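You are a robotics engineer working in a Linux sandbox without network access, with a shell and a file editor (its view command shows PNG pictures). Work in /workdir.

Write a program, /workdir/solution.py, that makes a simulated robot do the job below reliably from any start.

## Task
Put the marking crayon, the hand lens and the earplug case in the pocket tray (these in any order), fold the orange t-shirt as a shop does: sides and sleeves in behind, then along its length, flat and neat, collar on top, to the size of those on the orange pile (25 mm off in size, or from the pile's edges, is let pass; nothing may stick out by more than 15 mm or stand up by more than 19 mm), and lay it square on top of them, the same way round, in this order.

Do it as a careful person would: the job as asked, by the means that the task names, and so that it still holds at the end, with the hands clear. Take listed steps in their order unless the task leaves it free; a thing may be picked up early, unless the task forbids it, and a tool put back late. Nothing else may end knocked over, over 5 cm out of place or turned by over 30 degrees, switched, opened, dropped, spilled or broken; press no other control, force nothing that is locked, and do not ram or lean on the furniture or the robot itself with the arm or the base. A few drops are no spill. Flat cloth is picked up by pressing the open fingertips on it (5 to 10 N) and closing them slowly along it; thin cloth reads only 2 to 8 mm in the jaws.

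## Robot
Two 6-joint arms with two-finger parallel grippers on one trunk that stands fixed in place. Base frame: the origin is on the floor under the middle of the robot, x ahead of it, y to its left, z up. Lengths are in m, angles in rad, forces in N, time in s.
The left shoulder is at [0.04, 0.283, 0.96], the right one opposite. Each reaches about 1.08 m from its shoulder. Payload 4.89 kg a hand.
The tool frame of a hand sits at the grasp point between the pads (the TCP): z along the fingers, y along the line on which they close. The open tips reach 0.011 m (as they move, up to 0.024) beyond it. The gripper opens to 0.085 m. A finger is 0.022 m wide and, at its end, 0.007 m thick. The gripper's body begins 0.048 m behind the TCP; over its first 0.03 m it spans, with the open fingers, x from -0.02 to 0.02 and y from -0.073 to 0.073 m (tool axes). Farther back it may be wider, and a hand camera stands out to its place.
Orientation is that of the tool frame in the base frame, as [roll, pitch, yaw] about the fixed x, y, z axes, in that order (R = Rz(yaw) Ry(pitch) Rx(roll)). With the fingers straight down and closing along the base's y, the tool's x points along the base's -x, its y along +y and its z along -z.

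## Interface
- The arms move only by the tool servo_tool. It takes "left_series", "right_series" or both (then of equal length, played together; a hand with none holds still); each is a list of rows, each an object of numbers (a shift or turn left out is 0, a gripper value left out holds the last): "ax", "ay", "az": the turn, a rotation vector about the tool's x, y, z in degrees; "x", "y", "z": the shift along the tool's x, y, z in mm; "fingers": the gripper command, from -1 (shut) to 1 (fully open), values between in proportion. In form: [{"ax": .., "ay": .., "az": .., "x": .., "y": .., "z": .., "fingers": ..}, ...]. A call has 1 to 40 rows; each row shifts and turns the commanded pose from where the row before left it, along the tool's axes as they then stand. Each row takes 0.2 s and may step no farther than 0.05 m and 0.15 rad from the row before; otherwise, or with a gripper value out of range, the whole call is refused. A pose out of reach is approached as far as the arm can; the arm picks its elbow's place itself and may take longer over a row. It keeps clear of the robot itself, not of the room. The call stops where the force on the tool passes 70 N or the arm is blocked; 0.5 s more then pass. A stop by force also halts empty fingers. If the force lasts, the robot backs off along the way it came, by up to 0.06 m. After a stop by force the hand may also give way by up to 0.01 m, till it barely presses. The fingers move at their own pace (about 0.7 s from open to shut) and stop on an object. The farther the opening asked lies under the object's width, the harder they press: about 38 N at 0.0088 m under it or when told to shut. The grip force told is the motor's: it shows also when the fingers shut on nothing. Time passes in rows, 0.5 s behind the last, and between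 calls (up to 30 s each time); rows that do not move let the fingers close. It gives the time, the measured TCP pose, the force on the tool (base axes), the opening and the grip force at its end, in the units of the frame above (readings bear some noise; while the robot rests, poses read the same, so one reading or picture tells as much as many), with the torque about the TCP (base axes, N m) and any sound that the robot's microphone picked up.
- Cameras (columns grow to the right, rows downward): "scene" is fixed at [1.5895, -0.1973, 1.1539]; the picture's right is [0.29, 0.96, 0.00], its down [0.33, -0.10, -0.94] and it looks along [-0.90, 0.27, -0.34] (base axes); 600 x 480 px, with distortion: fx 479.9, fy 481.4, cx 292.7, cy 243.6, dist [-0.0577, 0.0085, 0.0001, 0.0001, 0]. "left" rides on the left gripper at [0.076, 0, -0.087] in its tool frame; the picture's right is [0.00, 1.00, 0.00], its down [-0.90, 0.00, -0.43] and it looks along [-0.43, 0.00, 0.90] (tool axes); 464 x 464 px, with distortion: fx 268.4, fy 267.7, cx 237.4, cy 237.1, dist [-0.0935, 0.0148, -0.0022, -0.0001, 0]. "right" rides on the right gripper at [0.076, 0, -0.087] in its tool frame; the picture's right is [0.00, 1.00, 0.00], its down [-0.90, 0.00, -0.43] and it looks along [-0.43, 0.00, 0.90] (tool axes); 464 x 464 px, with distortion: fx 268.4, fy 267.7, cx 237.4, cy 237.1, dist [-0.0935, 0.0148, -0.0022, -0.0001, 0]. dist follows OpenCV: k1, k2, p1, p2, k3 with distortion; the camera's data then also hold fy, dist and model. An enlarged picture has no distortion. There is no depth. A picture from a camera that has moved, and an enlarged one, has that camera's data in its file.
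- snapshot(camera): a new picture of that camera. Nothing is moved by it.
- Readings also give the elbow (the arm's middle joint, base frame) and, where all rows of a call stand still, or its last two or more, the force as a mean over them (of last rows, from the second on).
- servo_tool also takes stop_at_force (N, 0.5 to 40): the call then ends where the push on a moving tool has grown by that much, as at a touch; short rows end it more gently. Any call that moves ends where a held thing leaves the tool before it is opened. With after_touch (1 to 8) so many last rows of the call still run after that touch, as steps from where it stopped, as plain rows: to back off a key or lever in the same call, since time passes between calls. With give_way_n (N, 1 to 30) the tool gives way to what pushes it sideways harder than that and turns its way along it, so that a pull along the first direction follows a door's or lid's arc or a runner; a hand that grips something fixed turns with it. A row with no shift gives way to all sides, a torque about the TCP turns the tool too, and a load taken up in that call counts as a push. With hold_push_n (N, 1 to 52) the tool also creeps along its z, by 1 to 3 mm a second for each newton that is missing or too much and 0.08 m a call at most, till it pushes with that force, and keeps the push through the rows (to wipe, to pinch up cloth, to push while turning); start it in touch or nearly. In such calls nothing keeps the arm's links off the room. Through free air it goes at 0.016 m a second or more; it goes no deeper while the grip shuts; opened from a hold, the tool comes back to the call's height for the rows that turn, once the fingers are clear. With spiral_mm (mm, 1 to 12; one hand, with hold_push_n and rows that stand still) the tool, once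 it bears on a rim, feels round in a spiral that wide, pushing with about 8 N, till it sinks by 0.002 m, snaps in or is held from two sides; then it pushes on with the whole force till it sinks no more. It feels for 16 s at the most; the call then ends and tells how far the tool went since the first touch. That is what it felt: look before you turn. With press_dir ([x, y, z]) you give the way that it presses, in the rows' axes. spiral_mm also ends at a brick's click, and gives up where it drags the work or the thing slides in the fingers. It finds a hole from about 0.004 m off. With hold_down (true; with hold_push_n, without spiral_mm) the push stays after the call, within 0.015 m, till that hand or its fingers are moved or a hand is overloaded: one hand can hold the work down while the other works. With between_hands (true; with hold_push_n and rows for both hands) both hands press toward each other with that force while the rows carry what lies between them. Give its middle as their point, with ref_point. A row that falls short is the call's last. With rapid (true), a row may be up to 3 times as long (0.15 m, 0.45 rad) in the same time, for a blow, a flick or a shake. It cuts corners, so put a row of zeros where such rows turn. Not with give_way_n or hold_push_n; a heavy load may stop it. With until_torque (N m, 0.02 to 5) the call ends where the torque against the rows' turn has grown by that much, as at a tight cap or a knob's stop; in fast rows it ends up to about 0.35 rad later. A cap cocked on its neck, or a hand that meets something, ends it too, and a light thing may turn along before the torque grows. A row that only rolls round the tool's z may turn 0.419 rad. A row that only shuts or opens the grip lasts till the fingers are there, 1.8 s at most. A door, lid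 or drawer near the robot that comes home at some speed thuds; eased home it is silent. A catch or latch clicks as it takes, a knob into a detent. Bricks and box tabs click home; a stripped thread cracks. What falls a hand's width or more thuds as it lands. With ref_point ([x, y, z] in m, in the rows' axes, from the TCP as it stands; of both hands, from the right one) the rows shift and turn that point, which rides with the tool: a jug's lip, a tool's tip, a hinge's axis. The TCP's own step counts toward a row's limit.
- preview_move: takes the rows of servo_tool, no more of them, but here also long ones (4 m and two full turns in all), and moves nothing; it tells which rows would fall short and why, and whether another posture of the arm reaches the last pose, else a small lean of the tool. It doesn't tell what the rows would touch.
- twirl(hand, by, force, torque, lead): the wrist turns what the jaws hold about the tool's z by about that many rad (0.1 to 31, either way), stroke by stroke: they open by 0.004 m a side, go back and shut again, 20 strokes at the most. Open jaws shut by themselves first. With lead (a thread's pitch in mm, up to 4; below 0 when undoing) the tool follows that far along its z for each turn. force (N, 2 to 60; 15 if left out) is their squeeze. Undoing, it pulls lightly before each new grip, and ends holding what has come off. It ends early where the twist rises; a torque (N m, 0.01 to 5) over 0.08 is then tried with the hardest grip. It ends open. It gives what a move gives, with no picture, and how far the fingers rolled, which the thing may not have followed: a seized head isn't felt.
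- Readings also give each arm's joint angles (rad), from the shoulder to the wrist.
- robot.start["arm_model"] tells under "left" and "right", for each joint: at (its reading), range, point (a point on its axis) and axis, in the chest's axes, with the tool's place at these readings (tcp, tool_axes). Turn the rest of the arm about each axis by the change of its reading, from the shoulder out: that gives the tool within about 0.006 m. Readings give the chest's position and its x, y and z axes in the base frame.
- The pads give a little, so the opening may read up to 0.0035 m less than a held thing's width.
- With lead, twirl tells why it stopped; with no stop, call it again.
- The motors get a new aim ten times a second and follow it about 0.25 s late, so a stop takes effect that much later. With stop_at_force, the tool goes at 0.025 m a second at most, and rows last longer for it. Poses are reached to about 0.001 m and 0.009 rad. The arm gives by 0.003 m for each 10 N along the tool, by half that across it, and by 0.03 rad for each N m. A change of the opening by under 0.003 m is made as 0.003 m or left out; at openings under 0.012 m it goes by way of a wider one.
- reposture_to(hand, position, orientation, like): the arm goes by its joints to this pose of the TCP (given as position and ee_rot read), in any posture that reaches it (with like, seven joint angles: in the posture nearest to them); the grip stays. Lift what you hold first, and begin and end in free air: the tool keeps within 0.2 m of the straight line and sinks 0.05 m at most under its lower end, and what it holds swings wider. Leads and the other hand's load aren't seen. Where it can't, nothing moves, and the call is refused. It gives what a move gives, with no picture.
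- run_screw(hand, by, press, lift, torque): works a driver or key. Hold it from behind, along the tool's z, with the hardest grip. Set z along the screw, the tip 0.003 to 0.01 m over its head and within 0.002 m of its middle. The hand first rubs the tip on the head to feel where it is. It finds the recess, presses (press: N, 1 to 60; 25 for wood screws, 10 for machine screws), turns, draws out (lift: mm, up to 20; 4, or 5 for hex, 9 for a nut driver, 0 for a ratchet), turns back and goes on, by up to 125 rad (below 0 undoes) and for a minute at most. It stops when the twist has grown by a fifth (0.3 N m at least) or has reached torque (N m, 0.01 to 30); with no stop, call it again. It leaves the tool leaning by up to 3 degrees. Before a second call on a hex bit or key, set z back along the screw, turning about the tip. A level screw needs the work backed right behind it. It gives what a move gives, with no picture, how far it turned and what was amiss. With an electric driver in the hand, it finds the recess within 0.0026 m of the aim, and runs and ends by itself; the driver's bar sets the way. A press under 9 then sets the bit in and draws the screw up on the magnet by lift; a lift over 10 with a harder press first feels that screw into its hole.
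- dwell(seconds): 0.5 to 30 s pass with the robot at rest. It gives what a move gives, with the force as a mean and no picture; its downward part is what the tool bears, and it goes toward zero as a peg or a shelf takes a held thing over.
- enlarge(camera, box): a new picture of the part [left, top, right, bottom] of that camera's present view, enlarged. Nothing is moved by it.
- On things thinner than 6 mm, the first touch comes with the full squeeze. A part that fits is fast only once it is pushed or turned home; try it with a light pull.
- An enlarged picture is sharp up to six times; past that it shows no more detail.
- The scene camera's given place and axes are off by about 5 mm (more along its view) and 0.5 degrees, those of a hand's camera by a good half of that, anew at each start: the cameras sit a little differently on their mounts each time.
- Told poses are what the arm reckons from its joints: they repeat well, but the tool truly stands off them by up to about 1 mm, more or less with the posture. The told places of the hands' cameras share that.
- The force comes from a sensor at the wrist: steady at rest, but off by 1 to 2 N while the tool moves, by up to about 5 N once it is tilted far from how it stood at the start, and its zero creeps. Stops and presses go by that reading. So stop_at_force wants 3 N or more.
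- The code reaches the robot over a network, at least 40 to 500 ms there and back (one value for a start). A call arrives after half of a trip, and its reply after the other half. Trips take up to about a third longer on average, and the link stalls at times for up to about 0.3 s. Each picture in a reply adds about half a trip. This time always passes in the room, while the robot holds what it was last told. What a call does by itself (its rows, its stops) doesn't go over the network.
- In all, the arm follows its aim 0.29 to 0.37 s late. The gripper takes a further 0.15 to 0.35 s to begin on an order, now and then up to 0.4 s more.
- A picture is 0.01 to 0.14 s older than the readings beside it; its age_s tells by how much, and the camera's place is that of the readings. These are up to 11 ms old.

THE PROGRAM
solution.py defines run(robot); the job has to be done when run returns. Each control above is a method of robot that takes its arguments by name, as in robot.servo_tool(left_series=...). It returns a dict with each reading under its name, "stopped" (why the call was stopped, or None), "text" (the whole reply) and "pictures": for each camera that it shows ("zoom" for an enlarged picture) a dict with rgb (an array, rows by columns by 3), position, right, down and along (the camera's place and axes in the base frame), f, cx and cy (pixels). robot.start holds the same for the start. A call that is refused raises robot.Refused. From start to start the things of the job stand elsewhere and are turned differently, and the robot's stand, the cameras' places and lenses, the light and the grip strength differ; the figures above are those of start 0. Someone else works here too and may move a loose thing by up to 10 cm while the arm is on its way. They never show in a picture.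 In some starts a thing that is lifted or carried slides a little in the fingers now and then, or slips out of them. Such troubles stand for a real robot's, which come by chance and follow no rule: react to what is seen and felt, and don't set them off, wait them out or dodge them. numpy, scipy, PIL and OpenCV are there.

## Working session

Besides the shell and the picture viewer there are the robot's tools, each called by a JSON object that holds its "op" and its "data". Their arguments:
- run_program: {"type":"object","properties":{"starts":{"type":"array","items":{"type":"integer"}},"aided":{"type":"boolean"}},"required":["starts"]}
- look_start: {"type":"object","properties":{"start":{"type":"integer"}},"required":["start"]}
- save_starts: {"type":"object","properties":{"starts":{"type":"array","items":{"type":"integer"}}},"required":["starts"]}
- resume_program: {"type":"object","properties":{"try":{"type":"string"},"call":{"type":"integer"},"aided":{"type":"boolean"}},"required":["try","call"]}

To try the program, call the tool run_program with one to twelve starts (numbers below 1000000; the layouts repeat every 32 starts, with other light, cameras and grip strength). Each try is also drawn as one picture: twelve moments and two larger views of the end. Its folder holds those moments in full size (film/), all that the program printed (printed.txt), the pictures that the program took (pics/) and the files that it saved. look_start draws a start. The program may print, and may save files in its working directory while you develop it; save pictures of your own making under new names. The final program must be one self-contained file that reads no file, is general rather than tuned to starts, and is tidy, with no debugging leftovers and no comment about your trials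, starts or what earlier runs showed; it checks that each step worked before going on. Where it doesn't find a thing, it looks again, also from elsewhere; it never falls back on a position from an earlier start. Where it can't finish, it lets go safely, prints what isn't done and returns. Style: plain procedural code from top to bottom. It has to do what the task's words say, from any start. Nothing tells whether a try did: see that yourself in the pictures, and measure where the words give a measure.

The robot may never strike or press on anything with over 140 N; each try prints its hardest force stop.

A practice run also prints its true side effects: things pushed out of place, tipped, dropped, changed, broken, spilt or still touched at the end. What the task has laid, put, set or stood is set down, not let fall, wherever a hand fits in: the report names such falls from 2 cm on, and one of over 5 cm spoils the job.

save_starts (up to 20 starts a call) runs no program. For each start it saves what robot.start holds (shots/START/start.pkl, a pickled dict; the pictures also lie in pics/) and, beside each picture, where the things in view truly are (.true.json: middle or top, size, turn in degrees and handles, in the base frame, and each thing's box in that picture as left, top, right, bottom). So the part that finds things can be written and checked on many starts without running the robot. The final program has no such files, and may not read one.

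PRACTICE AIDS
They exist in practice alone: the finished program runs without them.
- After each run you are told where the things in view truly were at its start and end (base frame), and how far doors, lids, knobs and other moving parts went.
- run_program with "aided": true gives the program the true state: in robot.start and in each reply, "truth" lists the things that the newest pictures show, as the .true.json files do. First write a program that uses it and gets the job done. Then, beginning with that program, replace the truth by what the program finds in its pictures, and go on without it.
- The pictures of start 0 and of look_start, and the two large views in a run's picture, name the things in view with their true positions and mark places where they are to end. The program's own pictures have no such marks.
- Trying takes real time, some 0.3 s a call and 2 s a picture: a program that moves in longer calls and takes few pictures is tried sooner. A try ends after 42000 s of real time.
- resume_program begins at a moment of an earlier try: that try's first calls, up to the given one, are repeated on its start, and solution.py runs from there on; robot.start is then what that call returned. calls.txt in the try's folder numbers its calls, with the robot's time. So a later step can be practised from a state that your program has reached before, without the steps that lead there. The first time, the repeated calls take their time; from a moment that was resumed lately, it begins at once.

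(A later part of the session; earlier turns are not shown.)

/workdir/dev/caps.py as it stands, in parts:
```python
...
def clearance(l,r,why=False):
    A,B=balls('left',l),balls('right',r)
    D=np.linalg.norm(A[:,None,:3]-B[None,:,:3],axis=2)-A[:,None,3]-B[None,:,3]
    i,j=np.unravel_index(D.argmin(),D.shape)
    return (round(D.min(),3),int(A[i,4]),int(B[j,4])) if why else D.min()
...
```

```bash
cd /workdir; cat dev/caps.py | head -50; python3 - <<'E'
import sys; sys.path.insert(0,'dev'); import caps, numpy as np
for l,r in (([0.865,0.374,1.067,0,0,0],[0.62,0.374,1.069,0,30,0]),([0.913,0.366,1.115,0,0,0],[0.663,0.335,1.116,0,30,0]),([0.866,0.324,.885,0,0,0],[0.626,0.332,.885,0,30,0])):
    print(caps.clearance(np.array(l,float),np.array(r,float),True))
E
(python3 dev/fake.py $(for i in $(seq 0 15); do echo $((i+32*(i%12))); done) > tmp/f1.txt 2>&1 &  python3 dev/fake.py $(for i in $(seq 16 31); do echo $((i+32*(i%12))); done) > tmp/f2.txt 2>&1; wait); cat tmp/f1.txt tmp/f2.txt | cut -c1-330
```

```text
import numpy as np
G={}; exec(open('/workdir/src/a_base.py').read(),G); globals().update({k:v for k,v in G.items() if not k.startswith('__')})
def balls(hand,pose):
    axes=axes_of(pose); base=np.array([0.06,0.42*SIDE[hand],0.96]); offset=-0.133*SIDE[hand]
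    wrist=pose[:3]-0.242*axes[:,2]; w=wrist-base; radius=np.hypot(w[0],w[1])
    across=np.r_[unit(heading(w)-np.degrees(np.arcsin(offset/radius))+90),0]
    outward=np.cross(axes[:,2],across); outward/=np.linalg.norm(outward)
    w2=wrist-0.1*outward; fe=w2-offset*across
    d=fe-base; L=min(np.linalg.norm(d),0.8169); a=(0.425**2-0.392**2+L*L)/(2*L); u=d/np.linalg.norm(d)
    up=np.cross(u,across); up*=np.sign(up[2]); elbow=base+a*u+np.sqrt(max(0.425**2-a*a,0))*up
    S=[(pose[:3]+0.02*axes[:,2],pose[:3]-0.05*axes[:,2],0.02),(pose[:3]-0.07*axes[:,2],wrist-0.02*axes[:,2],0.042),
       (pose[:3]+axes@[0.076,0,-0.087],pose[:3]+axes@[0.076,0,-0.12],0.025),(wrist+0.02*outward,w2,0.042),(w2,fe,0.042),(fe,elbow,0.042)]
    return np.array([np.r_[p+(q-p)*t,r,i] for i,(p,q,r) in enumerate(S) for t in np.linspace(0,1,12)])
def clearance(l,r,why=False):
    A,B=balls('left',l),balls('right',r)
    D=np.linalg.norm(A[:,None,:3]-B[None,:,:3],axis=2)-A[:,None,3]-B[None,:,3]
    i,j=np.unravel_index(D.argmin(),D.shape)
    return (round(D.min(),3),int(A[i,4]),int(B[j,4])) if why else D.min()
if __name__=='__main__':
    import re
    for line in open('/workdir/runs/011_start0/log.txt'):
        m=re.match(r'\[\S+\] left (\S+) (\S+) (\S+) (\S+) \[(.*?)\] (.*)',line)
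        if m:
            y,z,fl,nl=map(float,m.groups()[:4]); far=np.array(m.group(5).split(),float); k=re.search(r'\(row (\d+)',m.group(6)); k=int(k.group(1))-1 if k else 20
            print(y,z,fl,nl,k,clearance(far,make_pose((0.56+0.01*k,y),z,0,(nl,0)),True))
(np.float64(-0.003), 5, 3)
(np.float64(0.051), 5, 1)
(np.float64(0.05), 5, 3)
0 sim 337 s, 249 calls, clear (0.062, 'D') unreach 0 [] hem 0.31 slides 0 looks 5 [] 01234
33 sim 363 s, 270 calls, clear (0.054, 'D') unreach 0 [] hem 0.34 slides 1 looks 9 [] 01234
66 sim 324 s, 239 calls, clear (0.064, 'D') unreach 0 [] hem 0.31 slides 0 looks 5 [] 01234
99 sim 369 s, 268 calls, clear (0.093, 'D') unreach 0 [] hem 0.18 slides 0 looks 6 [] 01234
132 sim 341 s, 252 calls, clear (0.074, 'D') unreach 0 [] hem 0.21 slides 0 looks 6 [] 01234
165 sim 270 s, 201 calls, clear (0.064, 'D') unreach 0 [] hem 0.43 slides 0 looks 3 [] 01234
198 sim 351 s, 259 calls, clear (0.058, 'D') unreach 7 [('Elaid', 'left', [0.88, -0.22, 0.83, -97.98, 9.17, -35.85])] hem 0.26 slides 0 looks 6 [] 01234
231 sim 344 s, 252 calls, clear (0.091, 'D') unreach 0 [] hem 0.21 slides 0 looks 6 [] 01234
264 sim 334 s, 245 calls, clear (0.086, 'D') unreach 0 [] hem 0.19 slides 0 looks 6 [] 01234
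297 sim 356 s, 265 calls, clear (0.066, 'D') unreach 0 [] hem 0.29 slides 0 looks 6 [] 01234
330 sim 301 s, 220 calls, clear (0.06, 'D') unreach 0 [] hem 0.32 slides 0 looks 4 [] 01234
363 sim 329 s, 245 calls, clear (0.082, 'D') unreach 0 [] hem 0.24 slides 0 looks 6 [] 01234
12 sim 317 s, 233 calls, clear (0.07, 'D') unreach 0 [] hem 0.28 slides 0 looks 4 [] 01234
45 sim 319 s, 236 calls, clear (0.069, 'D') unreach 0 [] hem 0.28 slides 0 looks 5 [] 01234
78 sim 267 s, 198 calls, clear (0.048, 'D') unreach 0 [] hem 0.36 slides 0 looks 3 [] 01234
111 sim 340 s, 249 calls, clear (0.067, 'D') unreach 0 [] hem 0.30 slides 0 looks 5 [] 01234
144 sim 347 s, 252 calls, clear (0.091, 'D') unreach 0 [] hem 0.21 slides 0 looks 6 [] 01234
177 sim 355 s, 263 calls, clear (0.074, 'D') unreach 0 [] hem 0.21 slides 1 looks 7 [] 01234
210 sim 365 s, 268 calls, clear (0.074, 'D') unreach 7 [('Elaid', 'left', [0.88, -0.2, 0.83, -93.93, 6.32, -32.39])] hem 0.21 slides 0 looks 6 [] 01234
243 sim 323 s, 236 calls, clear (0.091, 'D') unreach 0 [] hem 0.21 slides 0 looks 5 [] 01234
276 sim 323 s, 236 calls, clear (0.065, 'D') unreach 0 [] hem 0.30 slides 0 looks 5 [] 01234
309 sim 358 s, 265 calls, clear (0.091, 'D') unreach 0 [] hem 0.21 slides 0 looks 6 [] 01234
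342 sim 297 s, 220 calls, clear (0.055, 'D') unreach 0 [] hem 0.33 slides 0 looks 5 [] 01234
375 sim 345 s, 255 calls, clear (0.078, 'D') unreach 0 [] hem 0.25 slides 0 looks 6 [] 01234
24 sim 313 s, 233 calls, clear (0.07, 'D') unreach 0 [] hem 0.28 slides 0 looks 5 [] 01234
57 sim 340 s, 252 calls, clear (0.067, 'D') unreach 0 [] hem 0.29 slides 0 looks 6 [] 01234
90 sim 321 s, 236 calls, clear (0.086, 'D') unreach 7 [('Elaid', 'left', [0.84, -0.22, 0.82, -97.88, 0.84, -30.4])] hem 0.22 slides 0 looks 5 [] 01234
123 sim 360 s, 265 calls, clear (0.087, 'D') unreach 0 [] hem 0.22 slides 0 looks 6 [] 01234
156 sim 337 s, 248 calls, clear (0.075, 'D') unreach 0 [] hem 0.20 slides 0 looks 6 [] 01234
189 sim 333 s, 244 calls, clear (0.065, 'D') unreach 0 [] hem 0.30 slides 1 looks 6 [] 01234
222 sim 359 s, 265 calls, clear (0.091, 'D') unreach 0 [] hem 0.21 slides 0 looks 6 [] 01234
255 sim 322 s, 236 calls, clear (0.065, 'D') unreach 0 [] hem 0.30 slides 0 looks 5 [] 01234
```

```bash
cd /workdir; mkdir -p tmp/src_014; cp src/{a_base,b_vision,c_items,d_cloth,e_run}.py tmp/src_014/
```

```text
(no output)
```

{"op": "run_program", "data": {"starts": [768,803,838,865,904,945,965,1006,1052,1085,1098,1141], "aided": true}}

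```text
start 768: the program ran to its end; ended at 401 s after 243 calls; force stops 0; side effects: none; picture: runs/014_start768/film.png
truly, at the start (base frame, m): marking crayon middle [0.669, -0.332, 0.748], turned -85.0 degrees; pocket tray top [0.783, 0.384, 0.744], turned -75.0 degrees; hand lens middle [0.999, -0.247, 0.749], turned -101.0 degrees; earplug case middle [0.82, -0.288, 0.75], turned -13.0 degrees; orange t-shirt middle [0.755, 0.019, 0.758], its own corners (two of the hem, then the upper outer ends) [[0.799, 0.279, 0.742], [0.816, 0.214, 0.742], [0.855, 0.137, 0.773], [0.681, 0.019, 0.768]], the middle of its top edge [0.793, -0.131, 0.755], 28% lying open; pocket tray middle [0.783, 0.384, 0.755], turned -75.0 degrees; folded orange t-shirt middle [0.849, -0.543, 0.769], turned -82.0 degrees
truly, at the end (base frame, m): marking crayon middle [0.723, 0.372, 0.752], turned -167.0 degrees; pocket tray top [0.783, 0.384, 0.744], turned -76.0 degrees; hand lens middle [0.838, 0.398, 0.753], turned -168.0 degrees; earplug case middle [0.782, 0.384, 0.754], turned -76.0 degrees; orange t-shirt middle [0.816, -0.548, 0.791], its own corners (two of the hem, then the upper outer ends) [[0.968, -0.477, 0.79], [0.986, -0.585, 0.786], [0.81, -0.508, 0.791], [0.862, -0.569, 0.784]], the middle of its top edge [0.97, -0.507, 0.786], 27% lying open
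Not done: the shirt does not lie square and face up on the pile

start 803: the program ran to its end; ended at 380 s after 220 calls; force stops 0; side effects: none; picture: runs/014_start803/film.png
truly, at the start (base frame, m): marking crayon middle [0.669, -0.456, 0.748], turned -101.0 degrees; pocket tray top [0.715, 0.202, 0.744], turned -95.0 degrees; hand lens middle [0.917, -0.369, 0.749], turned 50.0 degrees; earplug case middle [0.784, -0.479, 0.75], turned -30.0 degrees; orange t-shirt middle [0.775, -0.167, 0.758], its own corners (two of the hem, then the upper outer ends) [[0.85, 0.086, 0.742], [0.859, 0.019, 0.742], [0.888, -0.061, 0.773], [0.702, -0.158, 0.768]], the middle of its top edge [0.795, -0.32, 0.755], 28% lying open; pocket tray middle [0.715, 0.202, 0.755], turned -95.0 degrees
truly, at the end (base frame, m): marking crayon middle [0.649, 0.206, 0.752], turned -7.0 degrees; pocket tray top [0.709, 0.203, 0.744], turned -94.0 degrees; hand lens middle [0.762, 0.194, 0.753], turned 177.0 degrees; earplug case middle [0.71, 0.202, 0.754], turned 85.0 degrees; orange t-shirt middle [0.832, -0.114, 0.748], its own corners (two of the hem, then the upper outer ends) [[0.761, 0.127, 0.742], [0.91, 0.166, 0.746], [0.553, -0.141, 0.685], [0.841, -0.392, 0.741]], the middle of its top edge [0.831, -0.331, 0.747], 54% lying open
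Not done: the shirt could not be folded

start 838: the program ran to its end; ended at 393 s after 205 calls; force stops 0; side effects: wj pile was pushed out of place; picture: runs/014_start838/film.png
truly, at the start (base frame, m): marking crayon middle [0.717, -0.33, 0.748], turned -66.0 degrees; pocket tray top [0.825, 0.387, 0.744], turned -93.0 degrees; hand lens middle [0.95, -0.302, 0.749], turned -18.0 degrees; earplug case middle [0.82, -0.343, 0.75], turned 119.0 degrees; orange t-shirt middle [0.878, 0.019, 0.758], its own corners (two of the hem, then the upper outer ends) [[0.917, 0.28, 0.742], [0.936, 0.215, 0.742], [0.976, 0.14, 0.773], [0.804, 0.019, 0.768]], the middle of its top edge [0.919, -0.129, 0.755], 28% lying open; folded orange t-shirt middle [0.959, -0.582, 0.769], turned -96.0 degrees; folded orange t-shirt middle [0.963, -0.583, 0.749], turned -99.0 degrees
truly, at the end (base frame, m): marking crayon middle [0.759, 0.38, 0.752], turned -3.0 degrees; pocket tray top [0.825, 0.387, 0.744], turned -93.0 degrees; hand lens middle [0.883, 0.377, 0.753], turned -2.0 degrees; earplug case middle [0.821, 0.377, 0.754], turned -93.0 degrees; orange t-shirt middle [0.861, -0.155, 0.745], its own corners (two of the hem, then the upper outer ends) [[0.622, 0.142, 0.741], [0.982, 0.246, 0.742], [0.746, -0.256, 0.753], [0.636, -0.412, 0.744]], the middle of its top edge [1.001, -0.45, 0.742], 68% lying open
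Not done: the shirt could not be folded

start 865: the program ran to its end; ended at 555 s after 320 calls; force stops 0; side effects: none; picture: runs/014_start865/film.png
truly, at the start (base frame, m): marking crayon middle [0.757, -0.277, 0.748], turned -32.0 degrees; pocket tray top [0.79, 0.437, 0.744], turned -81.0 degrees; hand lens middle [1.082, -0.188, 0.749], turned 72.0 degrees; earplug case middle [0.914, -0.211, 0.75], turned -118.0 degrees; orange t-shirt middle [0.785, 0.069, 0.758], its own corners (two of the hem, then the upper outer ends) [[0.843, 0.326, 0.742], [0.857, 0.26, 0.742], [0.891, 0.182, 0.773], [0.712, 0.074, 0.768]], the middle of its top edge [0.815, -0.082, 0.755], 28% lying open
truly, at the end (base frame, m): marking crayon middle [0.731, 0.433, 0.752], turned -172.0 degrees; pocket tray top [0.79, 0.438, 0.744], turned -82.0 degrees; hand lens middle [0.853, 0.445, 0.753], turned 8.0 degrees; earplug case middle [0.792, 0.441, 0.754], turned 98.0 degrees; orange t-shirt middle [0.88, -0.508, 0.791], its own corners (two of the hem, then the upper outer ends) [[1.034, -0.485, 0.789], [0.993, -0.584, 0.789], [0.929, -0.438, 0.793], [0.929, -0.488, 0.784]], the middle of its top edge [1.061, -0.529, 0.781], 27% lying open
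Not done: the shirt does not lie square and face up on the pile

start 904: the program ran to its end; ended at 510 s after 271 calls; force stops 0; side effects: none; picture: runs/014_start904/film.png
truly, at the start (base frame, m): marking crayon middle [0.701, -0.443, 0.748], turned -89.0 degrees; pocket tray top [0.852, 0.2, 0.744], turned -88.0 degrees; hand lens middle [0.954, -0.47, 0.749], turned -138.0 degrees; earplug case middle [0.866, -0.497, 0.75], turned -71.0 degrees; orange t-shirt middle [0.792, -0.133, 0.758], its own corners (two of the hem, then the upper outer ends) [[0.831, 0.125, 0.742], [0.85, 0.063, 0.742], [0.89, -0.013, 0.773], [0.718, -0.134, 0.768]], the middle of its top edge [0.833, -0.282, 0.755], 28% lying open
truly, at the end (base frame, m): marking crayon middle [0.789, 0.193, 0.752], turned -179.0 degrees; pocket tray top [0.848, 0.197, 0.744], turned -89.0 degrees; hand lens middle [0.902, 0.191, 0.753], turned -179.0 degrees; earplug case middle [0.847, 0.197, 0.754], turned -88.0 degrees; orange t-shirt middle [0.82, -0.755, 0.794], its own corners (two of the hem, then the upper outer ends) [[0.978, -0.688, 0.794], [0.992, -0.775, 0.788], [0.871, -0.709, 0.794], [0.803, -0.779, 0.784]], the middle of its top edge [0.955, -0.712, 0.79], 25% lying open
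Not done: the shirt does not lie square and face up on the pile

start 945: the program ran to its end; ended at 552 s after 279 calls; force stops 0; side effects: none; picture: runs/014_start945/film.png
truly, at the start (base frame, m): marking crayon middle [0.855, -0.376, 0.748], turned -85.0 degrees; pocket tray top [0.829, 0.265, 0.744], turned -77.0 degrees; hand lens middle [1.074, -0.371, 0.749], turned 104.0 degrees; earplug case middle [0.957, -0.363, 0.75], turned 8.0 degrees; orange t-shirt middle [0.849, -0.101, 0.758], its own corners (two of the hem, then the upper outer ends) [[0.872, 0.162, 0.742], [0.894, 0.098, 0.742], [0.939, 0.025, 0.773], [0.776, -0.107, 0.768]], the middle of its top edge [0.899, -0.247, 0.755], 28% lying open
truly, at the end (base frame, m): marking crayon middle [0.766, 0.254, 0.752], turned -167.0 degrees; pocket tray top [0.828, 0.266, 0.744], turned -76.0 degrees; hand lens middle [0.881, 0.282, 0.753], turned 13.0 degrees; earplug case middle [0.825, 0.266, 0.754], turned -78.0 degrees; orange t-shirt middle [0.888, -0.684, 0.793], its own corners (two of the hem, then the upper outer ends) [[1.017, -0.609, 0.793], [1.058, -0.736, 0.793], [0.919, -0.65, 0.793], [0.948, -0.605, 0.789]], the middle of its top edge [1.041, -0.634, 0.781], 26% lying open
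Not done: the shirt does not lie square and face up on the pile

start 965: the program ran to its end; ended at 212 s after 132 calls; force stops 0; side effects: wj tee on the floor; picture: runs/014_start965/film.png
truly, at the start (base frame, m): marking crayon middle [0.685, -0.029, 0.748], turned 169.0 degrees; pocket tray top [0.777, 0.714, 0.744], turned -83.0 degrees; hand lens middle [0.959, 0.025, 0.749], turned 127.0 degrees; earplug case middle [0.875, 0.041, 0.75], turned 15.0 degrees; orange t-shirt middle [0.772, 0.305, 0.758], its own corners (two of the hem, then the upper outer ends) [[0.825, 0.563, 0.742], [0.84, 0.497, 0.742], [0.876, 0.42, 0.773], [0.699, 0.308, 0.768]], the middle of its top edge [0.805, 0.154, 0.755], 28% lying open; pocket tray middle [0.777, 0.714, 0.755], turned -83.0 degrees
truly, at the end (base frame, m): marking crayon middle [0.715, 0.705, 0.752], turned 7.0 degrees; pocket tray top [0.777, 0.714, 0.744], turned -83.0 degrees; hand lens middle [0.834, 0.718, 0.753], turned -174.0 degrees; earplug case middle [0.778, 0.714, 0.754], turned -83.0 degrees; orange t-shirt middle [0.524, -0.229, 0.023], its own corners (two of the hem, then the upper outer ends) [[0.537, -0.043, 0.002], [0.598, -0.222, 0.001], [0.556, -0.319, 0.001], [0.393, -0.235, 0.028]], the middle of its top edge [0.513, -0.395, 0.009], 23% lying open; pocket tray middle [0.777, 0.714, 0.755], turned -83.0 degrees
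Trying again: the cloth slipped or the hands were stopped
Not done: the shirt cannot be found

start 1006: the program ran to its end; ended at 426 s after 233 calls; force stops 0; side effects: none; picture: runs/014_start1006/film.png
truly, at the start (base frame, m): marking crayon middle [0.662, -0.17, 0.748], turned -59.0 degrees; pocket tray top [0.841, 0.492, 0.744], turned -83.0 degrees; hand lens middle [0.88, -0.125, 0.749], turned 170.0 degrees; earplug case middle [0.803, -0.204, 0.75], turned -18.0 degrees; orange t-shirt middle [0.749, 0.106, 0.758], its own corners (two of the hem, then the upper outer ends) [[0.791, 0.367, 0.742], [0.809, 0.302, 0.742], [0.848, 0.226, 0.773], [0.675, 0.106, 0.768]], the middle of its top edge [0.789, -0.043, 0.755], 28% lying open; pocket tray middle [0.841, 0.492, 0.755], turned -83.0 degrees
truly, at the end (base frame, m): marking crayon middle [0.773, 0.484, 0.752], turned -173.0 degrees; pocket tray top [0.841, 0.492, 0.744], turned -83.0 degrees; hand lens middle [0.896, 0.499, 0.753], turned -173.0 degrees; earplug case middle [0.835, 0.49, 0.754], turned -83.0 degrees; orange t-shirt middle [0.858, -0.436, 0.796], its own corners (two of the hem, then the upper outer ends) [[1.037, -0.367, 0.793], [0.912, -0.522, 0.806], [0.852, -0.383, 0.812], [0.966, -0.4, 0.784]], the middle of its top edge [0.964, -0.529, 0.809], 24% lying open
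Not done: the shirt does not lie square and face up on the pile

start 1052: the program ran to its end; ended at 544 s after 298 calls; force stops 0; side effects: none; picture: runs/014_start1052/film.png
truly, at the start (base frame, m): marking crayon middle [0.7, -0.448, 0.748], turned 177.0 degrees; pocket tray top [0.884, 0.246, 0.744], turned -69.0 degrees; hand lens middle [0.965, -0.41, 0.749], turned -136.0 degrees; earplug case middle [0.848, -0.476, 0.75], turned 28.0 degrees; orange t-shirt middle [0.798, -0.137, 0.758], its own corners (two of the hem, then the upper outer ends) [[0.863, 0.119, 0.742], [0.875, 0.053, 0.742], [0.907, -0.026, 0.773], [0.725, -0.13, 0.768]], the middle of its top edge [0.824, -0.289, 0.755], 28% lying open; pocket tray middle [0.884, 0.246, 0.755], turned -69.0 degrees
truly, at the end (base frame, m): marking crayon middle [0.788, 0.322, 0.752], turned 22.0 degrees; pocket tray top [0.843, 0.347, 0.744], turned -70.0 degrees; hand lens middle [0.902, 0.364, 0.753], turned -165.0 degrees; earplug case middle [0.843, 0.345, 0.754], turned -69.0 degrees; orange t-shirt middle [0.832, -0.716, 0.792], its own corners (two of the hem, then the upper outer ends) [[0.971, -0.652, 0.781], [0.714, -0.534, 0.742], [0.966, -0.758, 0.78], [0.855, -0.693, 0.78]], the middle of its top edge [0.975, -0.763, 0.787], 27% lying open; blue depth block middle [0.66, 0.8, 0.763], turned -180.0 degrees; core piece middle [0.552, 0.875, 0.764], turned -180.0 degrees
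Not done: the pile cannot be made out

start 1085: the program ran to its end; ended at 425 s after 207 calls; force stops 0; side effects: none; picture: runs/014_start1085/film.png
truly, at the start (base frame, m): marking crayon middle [0.665, -0.293, 0.748], turned 119.0 degrees; pocket tray top [0.884, 0.385, 0.744], turned -115.0 degrees; hand lens middle [0.848, -0.252, 0.749], turned 94.0 degrees; earplug case middle [0.839, -0.313, 0.75], turned -23.0 degrees; orange t-shirt middle [0.825, 0.017, 0.758], its own corners (two of the hem, then the upper outer ends) [[0.879, 0.275, 0.742], [0.894, 0.209, 0.742], [0.929, 0.132, 0.773], [0.751, 0.02, 0.768]], the middle of its top edge [0.858, -0.134, 0.755], 28% lying open; folded orange t-shirt middle [0.847, -0.559, 0.769], turned -81.0 degrees; folded orange t-shirt middle [0.849, -0.546, 0.749], turned -84.0 degrees
truly, at the end (base frame, m): marking crayon middle [0.82, 0.413, 0.752], turned 156.0 degrees; pocket tray top [0.876, 0.385, 0.744], turned -114.0 degrees; hand lens middle [0.923, 0.361, 0.753], turned 157.0 degrees; earplug case middle [0.875, 0.387, 0.754], turned 67.0 degrees; orange t-shirt middle [0.724, -0.011, 0.714], its own corners (two of the hem, then the upper outer ends) [[0.98, 0.281, 0.747], [0.561, 0.354, 0.736], [0.562, -0.086, 0.478], [0.956, -0.279, 0.753]], the middle of its top edge [0.616, -0.292, 0.742], 73% lying open
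Not done: the shirt could not be folded

start 1098: the program ran to its end; ended at 448 s after 244 calls; force stops 0; side effects: none; picture: runs/014_start1098/film.png
truly, at the start (base frame, m): marking crayon middle [0.678, -0.254, 0.748], turned -176.0 degrees; pocket tray top [0.889, 0.427, 0.744], turned -73.0 degrees; hand lens middle [0.989, -0.251, 0.749], turned -124.0 degrees; earplug case middle [0.745, -0.267, 0.75], turned 23.0 degrees; orange t-shirt middle [0.811, 0.061, 0.758], its own corners (two of the hem, then the upper outer ends) [[0.868, 0.318, 0.742], [0.882, 0.253, 0.742], [0.917, 0.174, 0.773], [0.738, 0.065, 0.768]], the middle of its top edge [0.842, -0.09, 0.755], 28% lying open
truly, at the end (base frame, m): marking crayon middle [0.822, 0.408, 0.752], turned -163.0 degrees; pocket tray top [0.885, 0.428, 0.744], turned -73.0 degrees; hand lens middle [0.937, 0.44, 0.753], turned -164.0 degrees; earplug case middle [0.879, 0.425, 0.754], turned 108.0 degrees; orange t-shirt middle [0.79, -0.531, 0.792], its own corners (two of the hem, then the upper outer ends) [[0.941, -0.424, 0.79], [0.955, -0.527, 0.789], [0.862, -0.48, 0.789], [0.743, -0.571, 0.79]], the middle of its top edge [0.93, -0.483, 0.798], 27% lying open
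Not done: the shirt does not lie square and face up on the pile

start 1141: the program ran to its end; ended at 493 s after 283 calls; force stops 0; side effects: wj pile was pushed out of place; picture: runs/014_start1141/film.png
truly, at the start (base frame, m): marking crayon middle [0.699, -0.433, 0.748], turned -106.0 degrees; pocket tray top [0.718, 0.303, 0.744], turned -91.0 degrees; hand lens middle [0.963, -0.41, 0.749], turned -65.0 degrees; earplug case middle [0.884, -0.333, 0.75], turned -17.0 degrees; orange t-shirt middle [0.708, -0.086, 0.758], its own corners (two of the hem, then the upper outer ends) [[0.763, 0.172, 0.742], [0.778, 0.106, 0.742], [0.813, 0.028, 0.773], [0.635, -0.082, 0.768]], the middle of its top edge [0.74, -0.237, 0.755], 28% lying open; pocket tray middle [0.718, 0.303, 0.755], turned -91.0 degrees
truly, at the end (base frame, m): marking crayon middle [0.657, 0.306, 0.752], turned -180.0 degrees; pocket tray top [0.718, 0.303, 0.744], turned -91.0 degrees; hand lens middle [0.781, 0.302, 0.753], turned 180.0 degrees; earplug case middle [0.72, 0.306, 0.754], turned -90.0 degrees; orange t-shirt middle [0.737, -0.709, 0.793], its own corners (two of the hem, then the upper outer ends) [[0.862, -0.598, 0.79], [0.886, -0.735, 0.788], [0.79, -0.644, 0.789], [0.694, -0.705, 0.786]], the middle of its top edge [0.9, -0.655, 0.781], 26% lying open; folded orange t-shirt middle [0.779, -0.691, 0.769], turned -85.0 degrees; folded orange t-shirt middle [0.782, -0.685, 0.749], turned -87.0 degrees
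Not done: the shirt does not lie square and face up on the pile
Not done: the pile or the tray is not back in its place
```

```bash
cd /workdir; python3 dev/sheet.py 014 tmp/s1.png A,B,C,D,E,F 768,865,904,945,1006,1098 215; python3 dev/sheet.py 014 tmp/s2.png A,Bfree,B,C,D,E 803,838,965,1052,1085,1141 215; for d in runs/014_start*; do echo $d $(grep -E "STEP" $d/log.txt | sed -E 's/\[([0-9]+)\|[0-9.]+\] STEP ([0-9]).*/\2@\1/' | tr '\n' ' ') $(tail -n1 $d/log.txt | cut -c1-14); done
```

```text
runs/014_start1006 0@219 1@1268 2@3037 3@3994 4@5099 [7382|423.3] F
runs/014_start1052 0@509 1@1685 2@3333 3@4378 4@5378 [7534|534.8] X
runs/014_start1085 0@418 1@1683 0@4074 0@5188 [5306|421.0] F
runs/014_start1098 0@217 1@1037 2@2526 3@3430 4@4848 [7182|444.8] F
runs/014_start1141 0@313 1@1078 2@1961 3@2754 4@3975 [6963|485.7] X
runs/014_start768 0@255 1@1043 2@1739 3@2510 4@3433 [6120|398.7] F
runs/014_start803 0@346 1@1306 0@2944 0@4384 0@5686 [5810|377.2] F
runs/014_start838 0@368 1@1265 0@2815 0@4063 0@5033 [5060|388.7] F
runs/014_start865 0@334 1@1248 0@2950 1@4245 2@5357 3@6061 4@6932 [8470|552.2] F
runs/014_start904 0@366 1@1315 2@2154 3@2737 4@4065 [6898|507.5] F
runs/014_start945 0@463 1@1346 2@2157 3@2872 4@4178 [7258|547.8] F
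runs/014_start965 0@230 [1422|209.1] F
```

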